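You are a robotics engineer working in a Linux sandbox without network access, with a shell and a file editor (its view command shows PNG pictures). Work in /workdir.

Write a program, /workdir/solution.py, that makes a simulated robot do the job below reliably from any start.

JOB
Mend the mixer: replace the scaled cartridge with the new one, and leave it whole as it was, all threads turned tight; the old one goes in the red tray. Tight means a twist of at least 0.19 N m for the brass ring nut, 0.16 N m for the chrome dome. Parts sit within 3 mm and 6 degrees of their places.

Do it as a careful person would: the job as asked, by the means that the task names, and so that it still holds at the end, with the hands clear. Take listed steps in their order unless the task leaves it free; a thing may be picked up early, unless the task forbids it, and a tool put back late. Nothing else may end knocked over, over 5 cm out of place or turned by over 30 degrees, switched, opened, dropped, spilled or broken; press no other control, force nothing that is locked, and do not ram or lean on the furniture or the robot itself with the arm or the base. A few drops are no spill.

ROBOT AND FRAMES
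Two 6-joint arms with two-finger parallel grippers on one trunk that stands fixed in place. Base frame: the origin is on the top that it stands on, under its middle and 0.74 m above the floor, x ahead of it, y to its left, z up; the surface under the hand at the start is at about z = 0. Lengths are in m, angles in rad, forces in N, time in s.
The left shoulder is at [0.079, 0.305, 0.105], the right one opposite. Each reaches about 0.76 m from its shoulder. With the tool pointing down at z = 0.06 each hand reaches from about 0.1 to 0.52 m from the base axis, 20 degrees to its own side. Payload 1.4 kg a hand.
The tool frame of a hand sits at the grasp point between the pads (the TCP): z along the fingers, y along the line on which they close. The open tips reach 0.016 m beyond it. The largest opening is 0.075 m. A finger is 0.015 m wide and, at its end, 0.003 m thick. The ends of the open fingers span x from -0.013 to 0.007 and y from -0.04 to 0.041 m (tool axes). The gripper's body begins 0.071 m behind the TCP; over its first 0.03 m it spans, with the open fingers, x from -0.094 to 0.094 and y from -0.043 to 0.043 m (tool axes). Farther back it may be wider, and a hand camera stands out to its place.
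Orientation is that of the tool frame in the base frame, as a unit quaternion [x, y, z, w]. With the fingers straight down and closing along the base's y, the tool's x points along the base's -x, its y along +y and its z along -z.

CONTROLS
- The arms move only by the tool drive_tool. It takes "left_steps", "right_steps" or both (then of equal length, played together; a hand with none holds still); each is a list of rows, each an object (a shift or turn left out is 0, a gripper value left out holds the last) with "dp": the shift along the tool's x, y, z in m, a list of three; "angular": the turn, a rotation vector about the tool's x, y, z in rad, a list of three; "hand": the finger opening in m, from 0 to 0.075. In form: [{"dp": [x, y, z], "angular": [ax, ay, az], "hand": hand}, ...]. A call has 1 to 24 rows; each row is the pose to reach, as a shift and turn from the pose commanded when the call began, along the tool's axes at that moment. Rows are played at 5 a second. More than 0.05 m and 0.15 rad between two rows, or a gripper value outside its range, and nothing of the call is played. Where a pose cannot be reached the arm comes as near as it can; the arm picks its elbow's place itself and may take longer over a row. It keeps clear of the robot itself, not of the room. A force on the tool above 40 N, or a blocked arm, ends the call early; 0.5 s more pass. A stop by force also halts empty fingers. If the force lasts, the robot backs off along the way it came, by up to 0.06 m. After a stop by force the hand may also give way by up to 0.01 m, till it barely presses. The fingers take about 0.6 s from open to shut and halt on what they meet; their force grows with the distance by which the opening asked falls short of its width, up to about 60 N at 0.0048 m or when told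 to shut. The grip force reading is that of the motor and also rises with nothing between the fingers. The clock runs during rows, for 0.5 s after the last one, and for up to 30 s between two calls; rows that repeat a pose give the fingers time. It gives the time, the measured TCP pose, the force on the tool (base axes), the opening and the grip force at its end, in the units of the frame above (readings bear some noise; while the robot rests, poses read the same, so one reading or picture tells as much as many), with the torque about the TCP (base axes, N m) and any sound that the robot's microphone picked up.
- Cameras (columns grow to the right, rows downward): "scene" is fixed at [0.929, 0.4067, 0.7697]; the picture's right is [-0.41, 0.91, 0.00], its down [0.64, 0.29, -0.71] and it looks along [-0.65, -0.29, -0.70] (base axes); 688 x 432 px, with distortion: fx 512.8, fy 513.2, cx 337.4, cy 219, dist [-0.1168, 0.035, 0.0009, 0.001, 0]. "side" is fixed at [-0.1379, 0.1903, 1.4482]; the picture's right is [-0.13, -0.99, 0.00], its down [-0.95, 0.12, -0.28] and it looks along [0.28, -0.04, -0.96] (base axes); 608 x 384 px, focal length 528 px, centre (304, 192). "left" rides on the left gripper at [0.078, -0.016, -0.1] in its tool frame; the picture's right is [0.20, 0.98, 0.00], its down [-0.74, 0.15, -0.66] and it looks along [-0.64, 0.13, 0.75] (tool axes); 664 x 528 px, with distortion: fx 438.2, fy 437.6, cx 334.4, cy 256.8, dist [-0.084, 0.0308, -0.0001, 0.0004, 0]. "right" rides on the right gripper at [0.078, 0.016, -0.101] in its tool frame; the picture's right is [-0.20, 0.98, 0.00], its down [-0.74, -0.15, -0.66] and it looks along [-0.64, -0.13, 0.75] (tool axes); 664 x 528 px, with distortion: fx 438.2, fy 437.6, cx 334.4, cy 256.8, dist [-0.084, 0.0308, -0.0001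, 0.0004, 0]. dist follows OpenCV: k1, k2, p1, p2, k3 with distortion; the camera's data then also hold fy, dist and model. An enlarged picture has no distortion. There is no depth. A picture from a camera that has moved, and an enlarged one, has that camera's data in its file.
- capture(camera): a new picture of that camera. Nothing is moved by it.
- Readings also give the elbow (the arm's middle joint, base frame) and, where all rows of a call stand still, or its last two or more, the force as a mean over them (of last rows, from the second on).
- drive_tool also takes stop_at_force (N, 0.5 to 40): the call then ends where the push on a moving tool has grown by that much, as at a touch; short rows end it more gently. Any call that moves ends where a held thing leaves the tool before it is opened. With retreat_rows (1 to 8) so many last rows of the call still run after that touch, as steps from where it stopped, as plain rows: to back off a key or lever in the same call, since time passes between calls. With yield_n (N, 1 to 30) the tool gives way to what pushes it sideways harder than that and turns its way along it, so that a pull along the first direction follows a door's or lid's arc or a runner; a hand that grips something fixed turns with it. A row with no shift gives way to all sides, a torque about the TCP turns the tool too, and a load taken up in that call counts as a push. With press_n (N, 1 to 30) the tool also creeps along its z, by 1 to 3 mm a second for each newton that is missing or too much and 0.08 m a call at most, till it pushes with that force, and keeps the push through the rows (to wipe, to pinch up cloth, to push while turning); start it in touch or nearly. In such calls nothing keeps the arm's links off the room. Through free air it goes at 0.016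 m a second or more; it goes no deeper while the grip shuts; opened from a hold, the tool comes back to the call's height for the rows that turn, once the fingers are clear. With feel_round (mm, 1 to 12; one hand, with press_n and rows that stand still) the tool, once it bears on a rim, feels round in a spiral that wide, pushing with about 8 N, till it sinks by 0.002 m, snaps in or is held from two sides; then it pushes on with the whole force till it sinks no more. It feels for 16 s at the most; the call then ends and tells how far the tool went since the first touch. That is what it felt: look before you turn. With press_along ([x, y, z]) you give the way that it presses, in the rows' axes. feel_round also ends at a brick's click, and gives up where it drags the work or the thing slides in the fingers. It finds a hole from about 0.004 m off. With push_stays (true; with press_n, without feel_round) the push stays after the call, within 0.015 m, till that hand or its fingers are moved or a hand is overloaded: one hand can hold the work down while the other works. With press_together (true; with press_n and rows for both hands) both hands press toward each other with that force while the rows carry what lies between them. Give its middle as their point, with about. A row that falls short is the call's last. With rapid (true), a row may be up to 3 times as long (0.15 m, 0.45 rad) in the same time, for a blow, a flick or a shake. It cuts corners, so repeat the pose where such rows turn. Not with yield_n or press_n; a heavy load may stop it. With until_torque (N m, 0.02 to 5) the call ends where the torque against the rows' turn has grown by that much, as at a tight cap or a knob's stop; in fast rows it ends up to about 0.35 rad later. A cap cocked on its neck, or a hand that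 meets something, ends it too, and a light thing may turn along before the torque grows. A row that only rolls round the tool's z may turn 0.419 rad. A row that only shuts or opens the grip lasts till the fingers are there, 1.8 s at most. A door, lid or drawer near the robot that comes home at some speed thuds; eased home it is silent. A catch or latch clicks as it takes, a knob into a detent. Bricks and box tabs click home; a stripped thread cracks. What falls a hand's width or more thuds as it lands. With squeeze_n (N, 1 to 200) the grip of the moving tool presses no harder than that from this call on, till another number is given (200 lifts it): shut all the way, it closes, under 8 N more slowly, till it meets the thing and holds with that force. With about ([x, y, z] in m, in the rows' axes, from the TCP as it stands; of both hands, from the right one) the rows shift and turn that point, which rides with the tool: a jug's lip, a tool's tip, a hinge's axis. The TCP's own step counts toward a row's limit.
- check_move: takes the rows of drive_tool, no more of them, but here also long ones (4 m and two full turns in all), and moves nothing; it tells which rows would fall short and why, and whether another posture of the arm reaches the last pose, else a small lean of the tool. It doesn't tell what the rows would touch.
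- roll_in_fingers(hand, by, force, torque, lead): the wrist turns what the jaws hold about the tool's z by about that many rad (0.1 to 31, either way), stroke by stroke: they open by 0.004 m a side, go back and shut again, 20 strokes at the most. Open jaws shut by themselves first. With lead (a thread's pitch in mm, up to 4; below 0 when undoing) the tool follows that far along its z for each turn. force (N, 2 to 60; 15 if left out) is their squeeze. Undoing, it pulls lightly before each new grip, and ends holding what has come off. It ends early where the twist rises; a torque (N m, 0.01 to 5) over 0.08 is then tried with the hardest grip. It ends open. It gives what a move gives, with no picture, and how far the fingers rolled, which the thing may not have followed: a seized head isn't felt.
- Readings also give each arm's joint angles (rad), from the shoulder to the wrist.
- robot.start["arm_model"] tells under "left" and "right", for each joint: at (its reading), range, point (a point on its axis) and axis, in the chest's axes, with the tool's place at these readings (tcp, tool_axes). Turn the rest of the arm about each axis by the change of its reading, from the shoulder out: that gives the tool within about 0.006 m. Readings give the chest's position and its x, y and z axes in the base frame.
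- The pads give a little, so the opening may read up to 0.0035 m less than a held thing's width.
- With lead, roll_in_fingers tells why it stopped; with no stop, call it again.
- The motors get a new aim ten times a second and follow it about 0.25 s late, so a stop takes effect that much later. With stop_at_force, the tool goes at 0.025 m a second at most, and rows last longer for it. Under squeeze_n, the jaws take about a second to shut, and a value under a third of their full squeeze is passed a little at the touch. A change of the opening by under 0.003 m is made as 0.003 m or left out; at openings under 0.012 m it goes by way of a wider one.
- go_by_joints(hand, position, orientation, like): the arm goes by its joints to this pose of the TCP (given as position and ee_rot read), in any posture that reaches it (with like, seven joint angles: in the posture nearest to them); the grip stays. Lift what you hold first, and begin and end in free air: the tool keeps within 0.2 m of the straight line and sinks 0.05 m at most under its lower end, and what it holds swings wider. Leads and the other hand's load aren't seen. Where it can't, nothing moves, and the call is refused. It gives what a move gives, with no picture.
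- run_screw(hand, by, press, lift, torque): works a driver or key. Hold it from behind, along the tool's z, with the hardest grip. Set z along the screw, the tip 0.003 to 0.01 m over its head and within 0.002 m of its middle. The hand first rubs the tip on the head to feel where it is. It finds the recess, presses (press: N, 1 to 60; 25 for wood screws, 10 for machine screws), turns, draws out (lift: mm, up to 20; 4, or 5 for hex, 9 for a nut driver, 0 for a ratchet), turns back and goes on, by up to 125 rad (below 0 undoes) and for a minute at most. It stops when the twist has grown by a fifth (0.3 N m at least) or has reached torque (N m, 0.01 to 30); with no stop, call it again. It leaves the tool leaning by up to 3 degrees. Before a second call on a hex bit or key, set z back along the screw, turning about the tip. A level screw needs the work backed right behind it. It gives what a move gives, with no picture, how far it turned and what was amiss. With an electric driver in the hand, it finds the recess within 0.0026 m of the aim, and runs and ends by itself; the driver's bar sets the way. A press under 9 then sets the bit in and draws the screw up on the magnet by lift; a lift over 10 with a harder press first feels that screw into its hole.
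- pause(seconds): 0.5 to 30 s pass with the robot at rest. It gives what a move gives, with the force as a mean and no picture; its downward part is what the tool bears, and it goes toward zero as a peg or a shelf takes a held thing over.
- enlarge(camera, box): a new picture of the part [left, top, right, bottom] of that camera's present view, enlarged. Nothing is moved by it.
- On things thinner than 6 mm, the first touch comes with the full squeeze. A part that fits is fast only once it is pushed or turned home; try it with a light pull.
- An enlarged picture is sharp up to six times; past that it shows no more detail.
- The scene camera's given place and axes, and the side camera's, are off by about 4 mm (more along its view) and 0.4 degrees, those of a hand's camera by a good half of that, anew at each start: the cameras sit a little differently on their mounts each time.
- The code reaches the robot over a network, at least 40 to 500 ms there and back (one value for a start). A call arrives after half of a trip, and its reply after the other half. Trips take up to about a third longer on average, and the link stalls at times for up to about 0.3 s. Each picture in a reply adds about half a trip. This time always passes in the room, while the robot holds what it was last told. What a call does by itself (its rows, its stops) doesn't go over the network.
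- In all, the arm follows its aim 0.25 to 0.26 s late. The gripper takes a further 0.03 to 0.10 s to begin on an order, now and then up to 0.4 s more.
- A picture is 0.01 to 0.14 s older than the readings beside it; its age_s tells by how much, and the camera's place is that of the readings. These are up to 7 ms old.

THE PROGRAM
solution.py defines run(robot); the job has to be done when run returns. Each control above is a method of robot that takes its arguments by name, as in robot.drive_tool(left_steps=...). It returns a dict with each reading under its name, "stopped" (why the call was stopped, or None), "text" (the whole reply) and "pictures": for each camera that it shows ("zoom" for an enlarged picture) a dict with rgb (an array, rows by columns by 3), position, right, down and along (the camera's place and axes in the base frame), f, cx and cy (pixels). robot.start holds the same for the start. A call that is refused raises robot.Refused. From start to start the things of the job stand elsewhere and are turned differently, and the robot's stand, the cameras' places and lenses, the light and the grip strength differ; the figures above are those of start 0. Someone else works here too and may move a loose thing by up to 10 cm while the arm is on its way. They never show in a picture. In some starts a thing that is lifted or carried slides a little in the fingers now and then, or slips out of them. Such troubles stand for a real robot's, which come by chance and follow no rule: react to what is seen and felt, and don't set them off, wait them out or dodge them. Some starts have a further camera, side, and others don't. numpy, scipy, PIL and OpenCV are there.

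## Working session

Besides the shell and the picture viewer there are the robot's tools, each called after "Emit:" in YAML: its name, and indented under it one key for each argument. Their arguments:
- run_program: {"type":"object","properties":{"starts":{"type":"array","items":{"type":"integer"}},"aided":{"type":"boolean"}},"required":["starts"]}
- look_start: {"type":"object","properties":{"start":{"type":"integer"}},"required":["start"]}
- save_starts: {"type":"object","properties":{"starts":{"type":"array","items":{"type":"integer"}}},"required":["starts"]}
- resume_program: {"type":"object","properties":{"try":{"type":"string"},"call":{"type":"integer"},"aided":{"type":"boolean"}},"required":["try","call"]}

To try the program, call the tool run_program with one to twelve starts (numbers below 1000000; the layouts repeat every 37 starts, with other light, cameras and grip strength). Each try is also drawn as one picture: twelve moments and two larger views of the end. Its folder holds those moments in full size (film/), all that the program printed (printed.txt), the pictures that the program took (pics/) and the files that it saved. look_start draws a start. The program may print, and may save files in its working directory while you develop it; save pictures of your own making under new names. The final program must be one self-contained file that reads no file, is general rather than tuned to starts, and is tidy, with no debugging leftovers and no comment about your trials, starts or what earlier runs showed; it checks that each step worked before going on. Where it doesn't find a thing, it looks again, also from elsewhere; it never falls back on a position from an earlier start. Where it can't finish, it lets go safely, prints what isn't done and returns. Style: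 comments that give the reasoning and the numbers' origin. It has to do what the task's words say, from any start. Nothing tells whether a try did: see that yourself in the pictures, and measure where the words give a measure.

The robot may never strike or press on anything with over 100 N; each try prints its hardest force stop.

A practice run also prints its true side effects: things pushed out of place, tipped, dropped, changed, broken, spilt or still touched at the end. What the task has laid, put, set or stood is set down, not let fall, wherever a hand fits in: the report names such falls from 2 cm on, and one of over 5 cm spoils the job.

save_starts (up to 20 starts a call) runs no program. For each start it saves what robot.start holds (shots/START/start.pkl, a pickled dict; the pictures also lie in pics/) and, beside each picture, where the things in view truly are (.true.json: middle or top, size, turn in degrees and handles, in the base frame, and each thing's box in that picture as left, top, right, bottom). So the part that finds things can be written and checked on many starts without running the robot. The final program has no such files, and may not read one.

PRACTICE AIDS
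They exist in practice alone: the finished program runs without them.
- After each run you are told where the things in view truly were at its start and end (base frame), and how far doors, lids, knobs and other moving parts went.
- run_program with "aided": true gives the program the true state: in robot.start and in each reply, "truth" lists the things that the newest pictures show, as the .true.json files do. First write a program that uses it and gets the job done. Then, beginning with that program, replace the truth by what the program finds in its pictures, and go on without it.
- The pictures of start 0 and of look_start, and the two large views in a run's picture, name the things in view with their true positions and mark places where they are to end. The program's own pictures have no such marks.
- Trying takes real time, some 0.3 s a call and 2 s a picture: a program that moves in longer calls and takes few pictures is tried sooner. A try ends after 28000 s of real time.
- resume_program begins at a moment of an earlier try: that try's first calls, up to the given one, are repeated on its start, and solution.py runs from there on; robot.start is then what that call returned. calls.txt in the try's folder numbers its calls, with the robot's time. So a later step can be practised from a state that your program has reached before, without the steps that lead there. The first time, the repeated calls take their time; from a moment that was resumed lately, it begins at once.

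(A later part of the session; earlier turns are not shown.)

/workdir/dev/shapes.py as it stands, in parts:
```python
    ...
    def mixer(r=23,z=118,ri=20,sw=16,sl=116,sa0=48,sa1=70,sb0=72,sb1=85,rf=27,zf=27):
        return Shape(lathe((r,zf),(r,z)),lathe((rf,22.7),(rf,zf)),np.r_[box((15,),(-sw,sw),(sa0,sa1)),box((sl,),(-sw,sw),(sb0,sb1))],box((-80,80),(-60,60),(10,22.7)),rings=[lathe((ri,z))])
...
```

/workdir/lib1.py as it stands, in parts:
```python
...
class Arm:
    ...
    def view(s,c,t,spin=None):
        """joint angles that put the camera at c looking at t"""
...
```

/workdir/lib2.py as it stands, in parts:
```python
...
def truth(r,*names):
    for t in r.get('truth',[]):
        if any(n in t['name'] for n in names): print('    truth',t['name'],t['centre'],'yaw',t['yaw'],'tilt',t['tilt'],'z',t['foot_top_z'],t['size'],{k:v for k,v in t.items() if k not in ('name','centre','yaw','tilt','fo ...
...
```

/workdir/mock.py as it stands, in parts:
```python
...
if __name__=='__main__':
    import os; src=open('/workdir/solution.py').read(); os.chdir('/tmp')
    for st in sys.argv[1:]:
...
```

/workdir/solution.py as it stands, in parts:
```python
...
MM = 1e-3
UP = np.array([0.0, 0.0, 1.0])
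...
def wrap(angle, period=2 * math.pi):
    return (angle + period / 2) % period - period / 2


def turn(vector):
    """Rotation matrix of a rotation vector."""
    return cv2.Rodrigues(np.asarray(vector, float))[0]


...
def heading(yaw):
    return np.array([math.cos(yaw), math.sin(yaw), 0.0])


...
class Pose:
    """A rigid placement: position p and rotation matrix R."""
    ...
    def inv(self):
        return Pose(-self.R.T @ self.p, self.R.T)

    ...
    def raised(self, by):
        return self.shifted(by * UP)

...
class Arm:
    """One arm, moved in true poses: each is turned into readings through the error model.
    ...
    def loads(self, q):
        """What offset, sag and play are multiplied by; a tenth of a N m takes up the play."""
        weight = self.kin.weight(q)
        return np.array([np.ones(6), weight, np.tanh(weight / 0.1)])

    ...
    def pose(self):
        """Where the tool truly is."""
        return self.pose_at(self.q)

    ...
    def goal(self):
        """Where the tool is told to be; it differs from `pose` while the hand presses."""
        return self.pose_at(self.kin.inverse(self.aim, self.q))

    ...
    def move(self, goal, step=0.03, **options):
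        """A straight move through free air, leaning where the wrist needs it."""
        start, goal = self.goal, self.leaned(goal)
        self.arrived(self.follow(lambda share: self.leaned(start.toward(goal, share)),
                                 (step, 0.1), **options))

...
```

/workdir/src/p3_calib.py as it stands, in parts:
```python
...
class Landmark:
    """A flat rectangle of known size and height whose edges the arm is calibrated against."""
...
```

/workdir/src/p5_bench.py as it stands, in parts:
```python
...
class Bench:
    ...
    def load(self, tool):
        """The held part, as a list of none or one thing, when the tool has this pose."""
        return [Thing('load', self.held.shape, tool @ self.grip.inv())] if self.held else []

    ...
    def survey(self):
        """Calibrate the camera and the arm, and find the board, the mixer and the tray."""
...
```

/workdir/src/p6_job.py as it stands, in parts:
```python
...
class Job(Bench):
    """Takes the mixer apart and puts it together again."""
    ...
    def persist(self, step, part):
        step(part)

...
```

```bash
        def options():
            for spot in self.spots():
                if all(gap(spot, other) > 0.06 for other in avoid) and min(
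                        thing.shape.distance(thing.pose.inv()(spot[None] + 10 * MM * UP)) for thing in others) > 45 * MM:
                    poses = [standing(spot, yaw) @ attitude for yaw in CIRCLE]
                    yield from sorted(poses, key=lambda pose: -self.arm.room(pose @ self.grip))[:14]
        pose = best_of(options(), merit)
        if pose is None:
            raise GiveUp(f'there is no free place for the {part.name}')
        return pose

    # ------------------------------------------------------------------------ picking and placing

    def close_on(self, part, width, squeeze=200):
        """Shut the fingers; the pads give a little, so the opening may read a little low."""
        if not -4 * MM < self.arm.fingers(0, squeeze) - width < 4 * MM:
            raise Mishap(f'the fingers missed the {part.name}')
        self.held_width = self.arm.width

    def take(self, part):
        self.held, self.grip = part, part.pose.inv() @ self.arm.pose
        if part in self.mounted:
            self.mounted.remove(part)

    def holding(self):
        return self.held is not None and self.arm.width > self.held_width - 5 * MM

    def let_go(self):
        part, arm = self.held, self.arm
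        part.pose = arm.pose @ self.grip.inv()
        arm.ease()
        self.held = None
        arm.fingers(self.opening(part))

    def look_at_held(self):
        view = self.arm.look()
        if not self.holding() or not self.measure_held(view):
            raise Mishap(f'the {self.held.name} is not in the fingers as it should be')
        return view

    def pick(self, part, tool):
        """Grip a resting part and lift it; False if it is no longer where it was."""
        arm, grip = self.arm, part.pose.inv() @ tool
        self.rise()
        arm.fingers(self.opening(part))
        self.travel(tool.raised(HOVER))
        if not self.measure(part, arm.look()):
            return False
        tool = part.pose @ grip
        arm.move(tool.raised(25 * MM))
        arm.settle(tool, 1 * MM)
        self.close_on(part, part.width if part.upright else 24 * MM)
        self.take(part)
        arm.move(arm.pose.raised(HOVER), step=0.015)
        return True

    def set_down(self, pose):
        """Lower the held part from its hover till it bears on the surface, and let go."""
        self.arm.move((pose @ self.grip).raised(8 * MM), step=0.015)
        self.arm.press((pose @ self.grip).raised(-2 * MM), 3 * MM)
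        part = self.held
        self.let_go()
        part.pose = pose
        self.arm.move(self.arm.pose.raised(HOVER), step=0.015)

    def park(self):
        """Set the held part down on a free place on the board."""
        taken = []
        for _ in range(4):
            pose = self.parking(taken)
            self.travel((pose @ self.grip).raised(HOVER))
            spot = pose(self.held.shape.corners[:, 2].max() / 2 * UP) * [1, 1, 0] + BOARD_TOP * UP
            if self.is_clear(self.look_at_held(), spot, 'green', 25 * MM):
                return self.set_down(pose)
            taken.append(spot)
        raise GiveUp('the board is too crowded')

    def read_key(self, part):
        """Look at an upright cartridge from several sides, till it is plain where its rib is."""
        arm, views = self.arm, []
        self.rise()
        arm.fingers(OPEN)
        bearing = arm.bearing(part.pose.p)
        for yaw in bearing + np.array([-0.8, 0.8, 1.6, -1.6, 0]):
            tool = arm.leaned(pointing_down(part.pose.p + 0.02 * heading(yaw) + 0.115 * UP, yaw))
            if self.access(tool, OPEN, part) > 0:
                self.travel(tool)
                views.append(arm.look(part.pose(45 * MM * UP), 40 * MM))
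                if not self.measure(part, views[-1]):
                    return False
                if self.measure_key(part, views) > 0.15 and len(views) > 1:
                    break
        part.keyed = True
        return True

    def fetch(self, part):
        """Get a part into the hand with a grip that suits the mixer, setting it down between grips."""
        for _ in range(8):
            if part.pose is None:
                self.rise()
                self.find(part, self.board.pose.p)
            there = part.keyed or not part.upright or self.read_key(part)
            if there:
                def merit(tool):
                    return self.access(tool, self.opening(part), part)
                tool = best_of(self.useful_holds(part), merit) or best_of(self.holds(part), merit)
                if tool is None:
                    raise GiveUp(f'the {part.name} lies where the hand cannot get at it')
                there = self.pick(part, tool)
            if not there:
                self.rise()
                self.find(part, part.middle)
            elif part.keyed and self.suits_mixer(part, self.grip):
                return
            else:
                self.park()
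        raise GiveUp(f'the {part.name} cannot be got into the hand the right way')

    # ------------------------------------------------------------------------ threads

    def round_axis(self, part, bottom, yaw):
        """The upright hold on a threaded part whose bottom is at this height on the mixer."""
        height = bottom + part.tips + TIP
        return pointing_down(self.mixer.pose.p + height * UP, self.arm.bearing(self.mixer.pose.p) + yaw)

    def stroke(self, part, bottom, start, end, **options):
        """Turn the hand about the mixer's axis, following the thread; returns the yaw reached."""
        def path(share):
            turned = share * (end - start)
            return self.round_axis(part, bottom + LEAD * turned / (2 * math.pi), start + turned)
        self.arm.follow(path, (0.04, 0.135), **options)
        return self.hand_yaw()

    def hand_yaw(self):
        x = self.arm.pose.R[:, 0]
        return wrap(math.atan2(-x[1], -x[0]) - self.arm.bearing(self.mixer.pose.p))

    def regrip(self, part, bottom, yaw):
        """Open the fingers and swing them back round the part."""
        arm = self.arm
        if arm.width < part.width + 10 * MM:
            arm.fingers(part.width + 16 * MM)
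        start = self.hand_yaw()
        arm.arrived(arm.follow(lambda share: self.round_axis(part, bottom, start + share * (yaw - start)),
                               (0.04, 0.38), rest=2, rapid=True))
        arm.settle(self.round_axis(part, bottom, yaw), 1 * MM)

    def comes_free(self):
        """Pull lightly: 6 mm of pull moves a free part that far, one still on its thread 1 mm."""
        arm = self.arm
        before, start = arm.pose.p[2], arm.goal
        arm.push(start.raised(6 * MM))
        if arm.pose.p[2] - before > 3 * MM:
            return True
        arm.push(start, rest=1)
        return False

    def unscrew(self, part):
        arm, seat = self.arm, SEATS[part.kind] * MM
        arm.move(self.round_axis(part, seat + 0.03, self.hand_yaw()))
        arm.move(self.round_axis(part, seat, self.hand_yaw()), step=0.01)
        turned = 0.0
        while turned < TURNS[part.kind] + 3:
            bottom = min(seat + turned * LEAD, RESTS[part.kind] * MM)
            self.regrip(part, bottom, -STROKE)
            self.close_on(part, part.width, 40 if turned else 200)
            reached = self.stroke(part, bottom + 0.5 * MM, -STROKE, STROKE)
            turned += max(reached + STROKE, 0.5) / (2 * math.pi)
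            part.pose = self.mixer.pose.raised(RESTS[part.kind] * MM)
            grip = part.pose.inv() @ arm.pose
            if turned > TURNS[part.kind] and self.comes_free():
                arm.fingers(0)
                self.take(part)
                self.grip = grip
                return
        raise Mishap(f'the {part.name} does not come off its thread')

    def twist(self, part, bottom):
        """Turn on in small steps with the hardest grip; returns the most twist that was felt.

        The wrist's own friction is in the reading, so it is first read with open fingers.
        """
        arm, yaw, most = self.arm, 0.5, 0.0
        self.regrip(part, bottom, yaw + 0.3)
        self.stroke(part, bottom, yaw + 0.3, yaw, rest=2)
        idle = arm.torque[2]
        self.close_on(part, part.width)
        for _ in range(20):
            yaw -= 0.035
            arm.push(self.round_axis(part, bottom - 0.5 * MM, yaw), rest=1)
            most = max(most, arm.torque[2] - idle)
            if most > TIGHT[part.kind] + 0.17:
                break
        arm.ease()
        return most

    def screw_on(self, part):
        """Run a part that rests on its thread's start down, and tighten it."""
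        arm, seat, turned = self.arm, SEATS[part.kind] * MM, 0.0
        arm.move(self.round_axis(part, RESTS[part.kind] * MM, self.hand_yaw()), step=0.005)
        while turned < TURNS[part.kind] + 3:
            bottom = max(RESTS[part.kind] * MM - turned * LEAD, seat)
            self.regrip(part, bottom, STROKE)
            self.close_on(part, part.width, 40)
            reached = self.stroke(part, bottom - 1 * MM, STROKE, -STROKE, until_torque=0.22)
            turned += max(STROKE - reached, 0.5) / (2 * math.pi)
            if arm.stopped and self.twist(part, bottom) > TIGHT[part.kind] + 0.08:
                arm.fingers(part.width + 16 * MM)
                return turned
        raise Mishap(f'the {part.name} does not get tight')

    # ------------------------------------------------------------------------ taking apart

    def look_at_mixer(self, tool):
        """Measure the mixer from a pose near this one; find it anew if someone has moved it."""
        for _ in range(3):
            target = self.mixer.pose
            self.travel(self.vantage(tool))
            view = self.look_at_held() if self.held else self.arm.look()
            if self.measure_mixer(view):
                return view
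            self.rise()
            self.find_mixer(self.look_over(self.mixer.pose.p, 0.18, 4))
            tool = self.mixer.pose @ target.inv() @ tool
        raise GiveUp('the mixer is not to be seen clearly')

    def vantage(self, tool):
        """A pose above and a little beside this one, from which the most of the mixer's top shows."""
        view = View(self.arm.robot.start['pictures'][self.arm.side], self.arm)
        top = assembly(self.mounted[-1].kind) if self.mounted else Shape(lathe((23, 110), (23, 118)))
        pose = self.mounted[-1].pose if self.mounted else self.mixer.pose

        def shown(candidate):
            view.tool = candidate
            return len(expected_edges(view, top, pose, self.load(candidate), 3)[0])
        shifts = [reach * heading(yaw) for reach in (0.015, 0.035) for yaw in CIRCLE[::3]]
        return max((self.aloft(tool.shifted(shift)) for shift in shifts), key=shown)

    def pull_off(self, part, grip):
        """Grip a push-fitted part and draw it straight up."""
        arm = self.arm
        tool = part.pose @ grip
        arm.move(tool.raised(0.03))
        arm.settle(tool, 1 * MM)
        self.close_on(part, part.width)
        self.take(part)
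        entry = self.entry(part, self.grip)
        arm.arrived(arm.push(Pose([*arm.goal.p[:2], entry.p[2]], arm.goal.R), 4 * MM))

    def take_off(self, part):
        """Get a part off the mixer and into the hand."""
        arm = self.arm
        tool = best_of(self.useful_holds(part), lambda tool: self.access(tool, self.opening(part), part))
        if tool is None:
            raise GiveUp(f'the hand cannot get at the {part.name}')
        grip = part.pose.inv() @ tool
        self.rise()
        arm.fingers(self.opening(part))
        self.look_at_mixer(tool)
        arm.move(self.aloft(part.pose @ grip))
        if part.round:
            self.unscrew(part)
            arm.move(self.entry(part, self.grip).raised(0).__class__([*arm.pose.p[:2], self.entry(part, self.grip).p[2]], arm.pose.R), step=0.008)
        else:
            self.pull_off(part, grip)
        if not self.holding():
            raise Mishap(f'the {part.name} stayed behind')

    def discard(self):
        """Stand the held cartridge in the middle of the tray."""
        part = self.held
        for seed in range(3):
            poses = [standing(self.tray.pose.p + TRAY_FLOOR * UP, yaw) for yaw in CIRCLE]
            poses.sort(key=lambda pose: -self.arm.room(pose @ self.grip))
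            pose = best_of(poses, lambda pose: self.access(pose @ self.grip, self.opening(part), part))
            if pose is None:
                raise GiveUp('the tray is out of reach')
            self.travel((pose @ self.grip).raised(HOVER))
            if self.is_clear(self.look_at_held(), pose.p, 'red', 28 * MM):
                return self.set_down(pose)
            self.rise()
            self.find_tray(self.look_over(self.tray.pose.p, 0.16, 3, seed))
        raise GiveUp('the tray is not to be seen clearly')

    def remove(self, part):
        if part in self.mounted:
            self.take_off(part)
        if part is self.old:
            self.discard()
        elif self.held:
            self.park()

    # ------------------------------------------------------------------------ putting together

    def slide_on(self, part):
        """Lower the held part onto the mixer, as far as it goes with a light push."""
        arm = self.arm
        self.look_at_mixer(self.entry(part, self.grip))
        seat = self.home(part, self.grip)
        arm.move(self.entry(part, self.grip).raised(4 * MM), step=0.015)
        arm.settle(self.entry(part, self.grip), 1 * MM)
        deep = 97.0 if part.kind == 'cartridge' else RESTS[part.kind]
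        for x, y, yaw in [(0, 0, 0), (0, 0, 0.05), (0, 0, -0.05), (2, 0, 0), (-2, 0, 0), (0, 2, 0), (0, -2, 0)]:
            tool = seat.turned(yaw * UP).shifted([x * MM, y * MM, 0]) @ self.grip
            arm.settle(tool.raised((CATCHES[part.kind] + 4 - SEATS[part.kind]) * MM))
            short = arm.press(arm.goal.raised((deep - CATCHES[part.kind] - 6) * MM), 6 * MM)
            if short < 7.5 * MM:
                return
            arm.ease()
        raise Mishap(f'the {part.name} does not go on')

    def fit(self, part):
        arm = self.arm
        if self.held is not part:
            self.fetch(part)
        self.slide_on(part)
        arm.heard = ''
        if not part.round:
            home = self.home(part, self.grip) @ self.grip
            arm.press(arm.goal.raised(home.p[2] - arm.goal.p[2] - 10 * MM), 9 * MM)
        self.let_go()
        self.mounted.append(part)
        part.pose = self.seat(part)
        if part.round:
            self.screw_on(part)
        arm.move(arm.pose.raised(0.03), step=0.01)
        self.look_at_mixer(arm.pose)

    def persist(self, step, part):
        step(part)

    def mend(self):
        arm = self.arm
        arm.move(arm.pose.raised(15 * MM))
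        arm.move(arm.pose.raised(0.25 - arm.pose.p[2]))
        self.survey()
        for part in (self.lever, self.dome, self.nut, self.old):
            self.persist(self.remove, part)
        for part in (self.new, self.nut, self.dome, self.lever):
            self.persist(self.fit, part)


def run(robot):
    Job(Arm(robot, 'left')).mend()
E
python - <<'E'
s=open('/workdir/src/p3_calib.py').read()
s=s.replace("def edges(self, view, reach, hidden):","def edges(self, view, reach, others):")
s=s.replace("        shown &= ~hidden(view.camera.p, points)\n","        for other in others:\n            shown &= ~other.hides(view.camera.p, points, 4 * MM * (other.name != 'mixer') - 0.0)\n")
s=s.replace("def calibrate(arm, views, landmarks, reaches, hidden):","def calibrate(arm, views, landmarks, reaches, others=()):").replace("landmark.edges(view, reach, hidden)","landmark.edges(view, reach, others)")
s=s.replace("4 * MM * (other.name != 'mixer') - 0.0","2 * MM")
open('/workdir/src/p3_calib.py','w').write(s)
s=open('/workdir/src/p5_bench.py').read()
s=s.replace("""        if calibrate(arm, views, [self.board, plate], (14, 8, 4, 3, 2.5), self.things()) < 0.5:""","""        # What stands on the plate hides some of its edges, and the plate some of the board's.
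        bulk = Shape(*SOLIDS['mixer'][1:], box((-78, 78), (-58, 58), (10, 16)))
        others = [Thing('bulk', bulk, plate.pose), *self.mounted]
        if calibrate(arm, views, [self.board, plate], (14, 8, 4, 3, 2.5), others) < 0.5:""")
open('/workdir/src/p5_bench.py','w').write(s)
s=open('/workdir/src/p1_base.py').read()
s=s.replace('''    def bearing(self, point):''','''    def clearance(self, q, points):
        """How far some points keep from the arm's own foot and upper arm, each a rod 70 mm thick."""
        at = self.kin.forward(q)[1]
        rods = np.concatenate([np.linspace(at[0] * [1, 1, 0], at[1], 6), np.linspace(at[1], at[2], 12)])
        return np.linalg.norm(points[:, None] - rods, axis=2).min() - 35 * MM

    def bearing(self, point):''')
open('/workdir/src/p1_base.py','w').write(s)
s=open('/workdir/src/p6_job.py').read()
s=s.replace("""            arm.move(self.entry(part, self.grip).raised(0).__class__([*arm.pose.p[:2], self.entry(part, self.grip).p[2]], arm.pose.R), step=0.008)""","""            arm.move(arm.pose.raised(self.entry(part, self.grip).p[2] - arm.pose.p[2]), step=0.008)""")
open('/workdir/src/p6_job.py','w').write(s)
E
python -c "
import json
for s in (32,33):
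  import glob
  for f in glob.glob(f'/workdir/shots/{s}/pics/*scene.true.json'):
    print([t for t in json.load(open(f))['things'] if t['name'] in('red tray','scrap')])
"
```

```text
[{'name': 'scrap', 'top': [0.27, 0.422, 0.014], 'size': [0.124, 0.094], 'yaw': 82.0}, {'name': 'red tray', 'centre': [0.27, 0.423, 0.022], 'size': [0.13, 0.1, 0.025], 'yaw': 82.0, 'tilt': 8, 'foot_top_z': [0.0, 0.044], 'box': [248, 159, 283, 198]}]
[{'name': 'scrap', 'top': [0.353, 0.323, 0.014], 'size': [0.124, 0.094], 'yaw': 178.0}, {'name': 'red tray', 'centre': [0.353, 0.323, 0.023], 'size': [0.13, 0.1, 0.025], 'yaw': 178.0, 'tilt': 0, 'foot_top_z': [0.01, 0.035], 'box': [290, 157, 346, 196]}]
```

```bash
cd /workdir && cat > dev_tail.py <<'E'


# ======== development harness
import pickle, time, base64, zlib, traceback
np.set_printoptions(precision=1, suppress=True, linewidth=220)
VIEWS, EVENTS, CHECKS, NOTES = [], [], {}, []
NAMES = dict(lever='tap lever', dome='chrome dome', nut='nut', old='scaled', new='new cartridge', mixer='basin mixer', tray='red tray')
def say(*a):
    NOTES.append(f'[{P.n:3d}] ' + ' '.join(str(x) for x in a))
class Proxy:
    def __init__(s, robot):
        s.robot, s.start, s.Refused, s.n, s.truth, s.last = robot, robot.start, robot.Refused, 0, {}, None
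    def __getattr__(s, name):
        def call(**kw):
            r = getattr(s.robot, name)(**kw); s.n += 1; s.last = r
            s.now = {}
            for t in r.get('truth') or []:
                for k, v in NAMES.items():
                    if v in t['name'] and 'leaflet' not in t['name']: s.truth[k] = s.now[k] = t
            odd = [l for l in r.get('text', '').split('\n') if l.startswith(('heard', 'stop', 'left hand')) and not l.startswith('stops so')]
            if odd or r.get('stopped'): say('   !', r.get('stopped'), *odd)
            return r
        return call
def plain(p): return None if p is None else (p.p.copy(), p.R.copy())
def unplain(p): return None if p is None else Pose(*p)
KEYS = 'lever dome nut old new mixer tray'.split()
def key_of(job, t): return next((k for k in KEYS if getattr(job, k) is t), None)
def state(job):
    a = job.arm
    return dict(errors=a.errors.copy(), mount=plain(a.mount), given=plain(a.given_mount), white=a.white, aim=plain(a.aim), poses={k: plain(getattr(job, k).pose) for k in KEYS},
                mounted=[key_of(job, t) for t in job.mounted], held=key_of(job, job.held), grip=plain(job.grip), board=plain(job.board.pose) if job.board else None,
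                keyed={k: getattr(job, k).keyed for k in KEYS[:5]}, held_width=getattr(job, 'held_width', 0), done=list(job.done), q=a.q, width=a.width)
def restore(job, S):
    a = job.arm
    a.errors, a.mount, a.given_mount, a.white, a.aim = S['errors'].copy(), unplain(S['mount']), unplain(S['given']), S['white'], unplain(S['aim'])
    for k in KEYS: getattr(job, k).pose = unplain(S['poses'][k])
    for k, v in S['keyed'].items(): getattr(job, k).keyed = v
    job.mounted = [getattr(job, k) for k in S['mounted']]; job.held = S['held'] and getattr(job, S['held']); job.grip = unplain(S['grip'])
    job.board = S['board'] and Landmark(BOARD_SIZE, BOARD_TOP, True, unplain(S['board'])); job.held_width = S['held_width']; job.done = list(S['done'])
    a.q, a.width = S['q'], S['width']
def true_axis(k, T=None):
    t = (T or P.truth).get(k)
    if not t: return None
    c = np.array(t['centre']); c[2] = t['foot_top_z'][0]
    if k in ('lever', 'mixer'): c = c - (0.036 if k == 'lever' else 0.018) * heading(math.radians(t['yaw']))
    return c, t['yaw'], t['tilt']
def tell(k):
    a, m = true_axis(k), true_axis('mixer')
    if not a or not m: return '-'
    return f"true {k}{'' if k in P.now else '(old)'} d={(a[0] - m[0] * [1, 1, 0]) * 1e3} yaw={wrap(a[1] - m[1], 360):.0f} tilt={a[2]}"
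def mine(job, k):
    t = getattr(job, k); pose = job.arm.pose @ job.grip.inv() if t is job.held else t.pose
    if pose is None or job.mixer.pose is None: return '-'
    m = true_axis('mixer'); rot = turn((math.radians(m[1]) - job.mixer.pose.yaw) * UP) if m else np.eye(3)
    return f"mine d={rot @ (pose.p - job.mixer.pose.p * [1, 1, 0]) * 1e3} yaw={math.degrees(wrap(pose.yaw - job.mixer.pose.yaw)):.0f} tilt={math.degrees(pose.tilt):.0f}"
SHARES = []
def hook(cls, name, before=None, after=None):
    old = getattr(cls, name)
    def new(self, *a, **kw):
        token = before(self, *a, **kw) if before else None
        r = old(self, *a, **kw)
        if after: after(self, r, token, *a, **kw)
        return r
    setattr(cls, name, new)
def install():
    global refine
    old_refine = refine
    def logged_refine(*a, **kw):
        r = old_refine(*a, **kw); SHARES.append(round(float(r[1]), 2)); return r
    refine = logged_refine
    def after_look(arm, view, *a, **kw):
        pic = next(iter(P.last['pictures'].values())); pic = {k: v for k, v in pic.items() if k != 'rgb'}
        pic['png'] = cv2.imencode('.png', np.ascontiguousarray(view.rgb))[1].tobytes()
        view.index = len(VIEWS); VIEWS.append(dict(pic=pic, q=arm.q, width=arm.width, truth=P.last.get('truth'), call=P.n, tag=''))
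    hook(Arm, 'look', after=after_look)
    def logger(name):
        def before(job, *a, **kw):
            SHARES.clear(); return state(job), time.process_time()
        def after(job, r, token, *a, **kw):
            views = [v for x in a for v in (x if isinstance(x, list) else [x]) if isinstance(v, View)]
            k = next((key_of(job, x) for x in a if isinstance(x, Thing)), None) or (key_of(job, job.held) if name == 'measure_held' else None)
            EVENTS.append(dict(name=name, part=k, before=token[0], after=state(job), views=[v.index for v in views], tools=[plain(v.tool) for v in views], result=r, truth=dict(P.now), call=P.n,
                               args=[x for x in a if isinstance(x, (float, str, np.ndarray))]))
            if name == 'measure_mixer':
                d = job.mixer.pose.p - token[0]['poses']['mixer'][0]; more = f'moved {d * 1e3} z={job.mixer.pose.p[2] * 1e3:.1f}'
            else: more = f'{mine(job, k)} | {tell(k)}' if k else ''
            say(f'  e{len(EVENTS) - 1} {name}', k or '', f'v{views[-1].index}' if views else '', np.round(r, 2) if isinstance(r, float) else r, SHARES, more)
        return before, after
    for name in LOGGED: hook(Job, name, *logger(name))
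    def before_press(arm, goal, *a, **kw):
        k = key_of(JOB, JOB.held)
        return f'{mine(JOB, k)} | {tell(k)}' if k else ''
    def after_press(arm, r, token, *a, **kw):
        k = key_of(JOB, JOB.held)
        say(f'  press from {token} -> short {r * 1e3:.1f} lag {(arm.pose.p[2] - arm.goal.p[2]) * 1e3:.1f} F={arm.force[2]} w={arm.width * 1e3:.1f}', tell(k) if k else '')
    hook(Arm, 'press', before_press, after_press)
    hook(Job, 'close_on', after=lambda job, r, t, part, *a: say(f'  closed w={job.arm.width * 1e3:.1f}', tell(key_of(job, part))))
    hook(Job, 'twist', after=lambda job, r, t, part, *a: say(f'  twist {r:.2f}', tell(key_of(job, part))))
    hook(Job, 'comes_free', after=lambda job, r, t: say('  free', r))
    def before_step(job, step, part):
        CHECKS[f'{step.__name__}_{key_of(job, part)}'] = (P.n, state(job)); say('==', step.__name__, part.name, f't={P.last.get("t") if P.last else 0} cpu={time.process_time():.0f}')
    hook(Job, 'persist', before_step)
    old_init = Job.__init__
    def init(job, *a):
        global JOB
        old_init(job, *a); JOB = job
        if CHECK: restore(job, pickle.loads(zlib.decompress(base64.b64decode(CHECK))))
    Job.__init__ = init
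LOGGED = ['measure', 'measure_held', 'measure_mixer', 'measure_key', 'search', 'is_clear']
CHECK = None
real_run = run
def run(robot):
    global P
    P = Proxy(robot); P.now = {}; install(); t0 = time.time()
    try:
        real_run(P)
    except BaseException as e:
        say('EXC', traceback.format_exc()[-1500:]); print('EXC', repr(e), NOTES[-2][:150] if len(NOTES) > 1 else '')
    finally:
        S = dict(robot.start); S['pictures'] = {k: v for k, v in S['pictures'].items() if k == 'left'}
        pickle.dump(dict(start=S, log=VIEWS, events=EVENTS, checks=CHECKS), open('log.pkl', 'wb'))
        open('notes.txt', 'w').write('\n'.join(NOTES) + '\n')
        print(f'calls {P.n} views {len(VIEWS)} real {time.time() - t0:.0f} cpu {time.process_time():.0f}')
E
cat > build.py <<'E'
"""build.py [final | RUN CHECKNAME]"""
import sys, glob, pickle, base64, zlib
src = ''.join(open(f).read() for f in sorted(glob.glob('/workdir/src/p*.py')))
if sys.argv[1:] != ['final']:
    tail = open('/workdir/dev_tail.py').read()
    if len(sys.argv) > 2:
        D = pickle.load(open(f'/workdir/runs/{sys.argv[1]}/log.pkl', 'rb')); n, S = D['checks'][sys.argv[2]]
        tail = tail.replace('CHECK = None', 'CHECK = ' + repr(base64.b64encode(zlib.compress(pickle.dumps(S))).decode())); print('resume at call', n)
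    src += tail
compile(src, 'solution.py', 'exec'); open('/workdir/solution.py', 'w').write(src)
E
python - <<'E'
s=open('/workdir/src/p6_job.py').read()
a=s.index("    def persist(self")
s=s[:a]+'''    def persist(self, step, part):
        step(part)

    def mend(self):
        arm = self.arm
        if self.board is None:
            arm.move(arm.pose.raised(15 * MM))
            arm.move(arm.pose.raised(0.25 - arm.pose.p[2]))
            self.survey()
        steps = [(self.remove, part) for part in (self.lever, self.dome, self.nut, self.old)]
        steps += [(self.fit, part) for part in (self.new, self.nut, self.dome, self.lever)]
        for step, part in steps[len(self.done):]:
            self.persist(step, part)
            self.done.append(part.name)


def run(robot):
    Job(Arm(robot, 'left')).mend()
'''
open('/workdir/src/p6_job.py','w').write(s)
E
python build.py; python -m pyflakes solution.py 2>&1 | head
```

```text
python3.13: No module named pyflakes
```

Emit:
run_program:
  starts: [12]
  aided: true

```text
start 12: the program ran to its end; ended at 785 s after 421 calls; force stops 0; side effects: none; picture: runs/027_start12/film.png
truly, at the start (base frame, m): new cartridge middle [0.228, 0.402, 0.047], turned -3.0 degrees; chrome dome middle [0.335, 0.195, 0.126], turned -180.0 degrees; tap lever middle [0.299, 0.195, 0.152], turned -180.0 degrees; scrap top [0.36, 0.345, 0.014], turned -90.0 degrees; red tray middle [0.36, 0.345, 0.023], turned -90.0 degrees; basin mixer middle [0.317, 0.195, 0.064], turned -180.0 degrees; tap board middle [0.32, 0.12, 0.005], turned -90.0 degrees; basin mixer leaflet middle [0.574, -0.143, 0.133], turned -87.0 degrees; yellow t-shirt middle [0.49, 0.532, 0.022], its own corners (two of the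 hem, then the upper outer ends) [[0.513, 0.481, 0.003], [0.484, 0.536, 0.002], [0.552, 0.564, 0.001], [0.375, 0.488, 0.002]], the middle of its top edge [0.455, 0.577, 0.002], 22% lying open
truly, at the end (base frame, m): new cartridge middle [0.335, 0.194, 0.113], turned 180.0 degrees; chrome dome middle [0.335, 0.195, 0.126], turned -178.0 degrees; tap lever middle [0.299, 0.194, 0.153], turned -179.0 degrees; scaled cartridge middle [0.359, 0.342, 0.051], turned -165.0 degrees; scrap top [0.36, 0.345, 0.014], turned -90.0 degrees; basin mixer middle [0.317, 0.195, 0.064], turned 180.0 degrees; tap board middle [0.32, 0.12, 0.005], turned -90.0 degrees; basin mixer leaflet middle [0.574, -0.143, 0.133], turned -87.0 degrees; red tray middle [0.36, 0.345, 0.023], turned -90.0 degrees; yellow t-shirt middle [0.49, 0.532, 0.022], its own corners (two of the hem, then the upper outer ends) [[0.513, 0.481, 0.003], [0.484, 0.536, 0.002], [0.552, 0.564, 0.001], [0.375, 0.488, 0.002]], the middle of its top edge [0.455, 0.577, 0.002], 22% lying open
calls 421 views 40 real 1170 cpu 68
```

```bash
cd /workdir && cut -c1-230 runs/027_start12/notes.txt
```

```text
[ 35]   e0 search new v15 True [0.68, 0.37, 0.3, 0.29] mine d=[-107.8  207.    11.2] yaw=-179 tilt=0 | true new d=[-107.  207.   10.] yaw=177 tilt=0
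[ 35] == remove lever t=None cpu=11
[ 39]   e1 measure_mixer  v16 True [0.55] moved [ 0.6 -0.8 -0.7] z=-0.7
[ 43]   closed w=44.0 true lever d=[ -0.   0. 136.] yaw=0 tilt=0
[ 44]    ! None heard: pop
[ 48]   e2 measure_held lever v17 True [0.61, 0.6] mine d=[-103.3 -131.7   57.8] yaw=-16 tilt=2 | true lever d=[-104.2 -131.3   58. ] yaw=-15 tilt=1
[ 48]   e3 is_clear  v17 True [] 
[ 53]   press from mine d=[-105.2 -130.5   18.7] yaw=-16 tilt=0 | true lever d=[-106.2 -130.3   20. ] yaw=-15 tilt=1 -> short 0.7 lag 0.7 F=3.7 w=44.0 true lever d=[-107.1 -129.7   10. ] yaw=-14 tilt=1
[ 56] == remove chrome dome t=99.7 cpu=12
[ 61]   e4 measure_mixer  v18 True [0.46] moved [-0.   0.2  0.6] z=-0.1
[ 67]   closed w=45.1 true dome d=[  0.   0. 118.] yaw=0 tilt=0
[ 73]   closed w=45.5 true dome d=[  0.   0. 119.] yaw=-177 tilt=0
[ 79]   closed w=45.9 true dome d=[  0.   0. 120.] yaw=5 tilt=0
[ 82]   free True
[ 88]   e5 measure_held dome v19 True [0.62, 0.46] mine d=[  12.2 -133.7   65. ] yaw=-30 tilt=1 | true dome d=[  14. -132.   62.] yaw=157 tilt=1
[ 88]   e6 is_clear  v19 True [] 
[ 93]   press from mine d=[  13.  -131.7   17.8] yaw=-30 tilt=0 | true dome d=[  14. -129.   15.] yaw=158 tilt=1 -> short 3.0 lag 3.0 F=8.9 w=45.5 true dome d=[  15. -130.   10.] yaw=158 tilt=0
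[ 96] == remove ring nut t=190.1 cpu=29
[101]   e7 measure_mixer  v20 True [0.55] moved [-1.2  1.1  1.9] z=1.8
[107]   closed w=35.5 true nut d=[  0.   0. 112.] yaw=0 tilt=0
[113]   closed w=35.5 true nut d=[  0.   0. 113.] yaw=-175 tilt=0
[119]   closed w=35.2 true nut d=[  0.   0. 114.] yaw=9 tilt=0
[125]   closed w=35.9 true nut d=[  0.   0. 115.] yaw=-167 tilt=0
[131]   closed w=35.9 true nut d=[  0.   0. 115.] yaw=14 tilt=0
[137]   closed w=35.9 true nut d=[  0.   0. 116.] yaw=-165 tilt=0
[140]   free True
[146]   e8 measure_held nut v21 True [0.41, 0.4] mine d=[ -73.3 -220.5   61.3] yaw=-45 tilt=2 | true nut d=[ -74. -219.   60.] yaw=-28 tilt=0
[146]   e9 is_clear  v21 True [] 
[150]   press from mine d=[ -73.9 -218.7   16.8] yaw=-44 tilt=0 | true nut d=[ -76. -218.   16.] yaw=-28 tilt=1 -> short 2.1 lag 2.1 F=5.2 w=35.5 true nut d=[ -77. -218.   10.] yaw=-28 tilt=1
[153] == remove scaled cartridge t=329.1 cpu=51
[158]   e10 measure_mixer  v22 True [0.66] moved [ 0.  -0.3 -1.2] z=0.6
[163]   closed w=8.5 true old d=[ 0. -1. 76.] yaw=0 tilt=0
[168]   e11 measure_held old v23 True [0.64, 0.64] mine d=[ 25.6 148.5  64.7] yaw=15 tilt=0 | true old d=[ 23. 148.  63.] yaw=15 tilt=1
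[168]   e12 is_clear  v23 True [] 
[173]   press from mine d=[ 26.1 147.7  23. ] yaw=15 tilt=0 | true old d=[ 24. 147.  22.] yaw=15 tilt=1 -> short 2.3 lag 2.3 F=9.8 w=8.5 true old d=[ 24. 148.  14.] yaw=15 tilt=1
[176] == fit new cartridge t=364.3 cpu=52
[181]   e13 measure new v24 True [0.41] mine d=[-105.3  208.7   13.1] yaw=-180 tilt=0 | true new d=[-107.  207.   10.] yaw=177 tilt=0
[181]   e14 measure_key new v24 0.21 [] mine d=[-105.3  208.7   13.1] yaw=177 tilt=0 | true new d=[-107.  207.   10.] yaw=177 tilt=0
[185]   e15 measure new v25 True [0.5] mine d=[-104.3  207.6   13.7] yaw=177 tilt=0 | true new d=[-107.  207.   10.] yaw=177 tilt=0
[185]   e16 measure_key new v25 0.17 [] mine d=[-104.3  207.6   13.7] yaw=174 tilt=0 | true new d=[-107.  207.   10.] yaw=177 tilt=0
[190]   e17 measure new v26 True [0.56] mine d=[-105.5  207.9   14.2] yaw=174 tilt=0 | true new d=[-107.  207.   10.] yaw=177 tilt=0
[193]   closed w=8.5 true new d=[-107.  207.   10.] yaw=175 tilt=0
[198]   e18 measure_held new v27 True [0.59, 0.6] mine d=[-103.5  157.3   59.3] yaw=-75 tilt=1 | true new d=[-107.  155.   56.] yaw=-75 tilt=1
[198]   e19 is_clear  v27 True [] 
[203]   press from mine d=[-100.1  156.4   18.2] yaw=-75 tilt=0 | true new d=[-105.  154.   15.] yaw=-75 tilt=1 -> short 3.5 lag 3.5 F=17.6 w=8.5 true new d=[-107.  154.   10.] yaw=-75 tilt=1
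[212]   e20 measure new v28 True [0.47] mine d=[-103.1  155.6   11.2] yaw=-75 tilt=0 | true new d=[-106.  153.   10.] yaw=-75 tilt=0
[215]   closed w=8.5 true new d=[-106.  154.   10.] yaw=-75 tilt=0
[220]   e21 measure_held new v29 True [0.56, 0.55] mine d=[ -0.7 -34.8 134.9] yaw=0 tilt=0 | true new d=[ -2. -36. 134.] yaw=0 tilt=1
[220]   e22 measure_mixer  v29 True [0.65] moved [ 0.4  0.6 -1.1] z=-0.5
[232]   press from mine d=[ -0.   -0.1 121.9] yaw=-0 tilt=0 | true new d=[ -1.   0. 121.] yaw=0 tilt=0 -> short 3.9 lag 3.9 F=11.4 w=8.5 true new d=[ 0.  0. 99.] yaw=0 tilt=1
[242]   press from mine d=[ 0.5 -0.9 98.8] yaw=-0 tilt=1 | true new d=[ 0.  0. 99.] yaw=0 tilt=1 -> short 6.3 lag 6.3 F=20.3 w=8.5 true new d=[ 0. -1. 76.] yaw=0 tilt=1
[248]   e23 measure_mixer  v30 True [0.69] moved [-1.  -1.4  1.6] z=1.1
[248] == fit ring nut t=None cpu=63
[252]   e24 measure nut v31 True [0.57] mine d=[ -75.7 -217.    10.7] yaw=-45 tilt=0 | true nut d=[ -77. -218.   10.] yaw=-28 tilt=0
[255]   closed w=35.2 true nut d=[ -76. -218.   10.] yaw=-28 tilt=0
[260]   e25 measure_held nut v32 True [0.38, 0.4] mine d=[  1.7 -34.6 165.1] yaw=-7 tilt=1 | true nut d=[ -1. -35. 164.] yaw=10 tilt=0
[260]   e26 measure_mixer  v32 True [0.56] moved [0.  0.9 0.7] z=1.8
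[272]   press from mine d=[ -0.2   0.1 139.1] yaw=-7 tilt=0 | true nut d=[ -2.   1. 138.] yaw=10 tilt=0 -> short 0.2 lag 0.2 F=3.9 w=35.2 true nut d=[  0.   0. 117.] yaw=10 tilt=0
[278]   closed w=35.5 true nut d=[  0.   0. 117.] yaw=10 tilt=0
[284]   closed w=35.5 true nut d=[  0.   0. 116.] yaw=-172 tilt=0
[290]   closed w=35.5 true nut d=[  0.   0. 115.] yaw=8 tilt=0
[296]   closed w=35.5 true nut d=[  0.   0. 115.] yaw=-173 tilt=0
[302]   closed w=35.5 true nut d=[  0.   0. 114.] yaw=7 tilt=0
[308]   closed w=35.5 true nut d=[  0.   0. 113.] yaw=-175 tilt=0
[309]    ! stopped in row 23 (left hand): the torque grew by the amount asked; the commanded pose is now the measured one stopped in row 23 (left hand): the torque grew by the amount asked; the commanded pose is now the measured o
[314]   closed w=35.9 true nut d=[  0.   0. 112.] yaw=24 tilt=0
[321]   twist 0.37 true nut d=[  0.   0. 112.] yaw=16 tilt=0
[327]   e27 measure_mixer  v33 True [0.55] moved [-0.  -0.4 -0.1] z=1.7
[327] == fit chrome dome t=None cpu=65
[331]   e28 measure dome v34 True [0.53] mine d=[  15.6 -129.3   10.8] yaw=-30 tilt=0 | true dome d=[  14. -130.   10.] yaw=158 tilt=0
[334]   closed w=45.1 true dome d=[  15. -130.   10.] yaw=158 tilt=0
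[339]   e29 measure_held dome v35 True [0.66, 0.67] mine d=[ -0.9 -34.2 167.8] yaw=-6 tilt=1 | true dome d=[ -1. -35. 165.] yaw=-179 tilt=0
[339]   e30 measure_mixer  v35 True [0.45] moved [ 0.4  1.2 -0.5] z=1.2
[351]   press from mine d=[ -0.1  -0.  134.9] yaw=-6 tilt=0 | true dome d=[  1.   1. 132.] yaw=-179 tilt=1 -> short 3.7 lag 3.7 F=11.8 w=45.1 true dome d=[  0.   0. 120.] yaw=-178 tilt=0
[357]   closed w=45.5 true dome d=[  0.   0. 120.] yaw=-177 tilt=0
[363]   closed w=45.9 true dome d=[  0.   0. 120.] yaw=0 tilt=0
[369]   closed w=45.9 true dome d=[  0.   0. 119.] yaw=178 tilt=0
[370]    ! stopped in row 23 (left hand): the torque grew by the amount asked; the commanded pose is now the measured one stopped in row 23 (left hand): the torque grew by the amount asked; the commanded pose is now the measured o
[375]   closed w=45.1 true dome d=[  0.   0. 118.] yaw=9 tilt=0
[381]   twist 0.48 true dome d=[  0.   0. 118.] yaw=2 tilt=0
[387]   e31 measure_mixer  v36 True [0.54] moved [-0.2 -1.6 -1.1] z=0.1
[387] == fit lever t=None cpu=67
[391]   e32 measure lever v37 True [0.78] mine d=[-107.7 -129.5   10.3] yaw=-15 tilt=0 | true lever d=[-107.1 -129.7   10. ] yaw=-14 tilt=0
[394]   closed w=44.0 true lever d=[-107.9 -129.1   10. ] yaw=-13 tilt=0
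[399]   e33 measure_held lever v38 True [0.61, 0.54] mine d=[  2.9  34.8 163.3] yaw=-1 tilt=3 | true lever d=[ -1.   34.6 163. ] yaw=1 tilt=0
[399]   e34 measure_mixer  v38 True [0.5] moved [0.9 0.4 0.5] z=0.6
[411]   press from mine d=[  0.1   0.2 154.4] yaw=-0 tilt=0 | true lever d=[ -2.    0.3 154. ] yaw=2 tilt=3 -> short 2.3 lag 2.3 F=2.8 w=44.0 true lever d=[ -0.    0.3 138. ] yaw=2 tilt=2
[414]   press from mine d=[  2.9   0.2 137.2] yaw=-0 tilt=1 | true lever d=[ -0.    0.3 138. ] yaw=2 tilt=2 -> short 6.9 lag 6.9 F=14.1 w=44.0 true lever d=[ -0.    0.3 135. ] yaw=2 tilt=0
[421]   e35 measure_mixer  v39 True [0.58] moved [-0.5 -0.4  0.4] z=1.0
```

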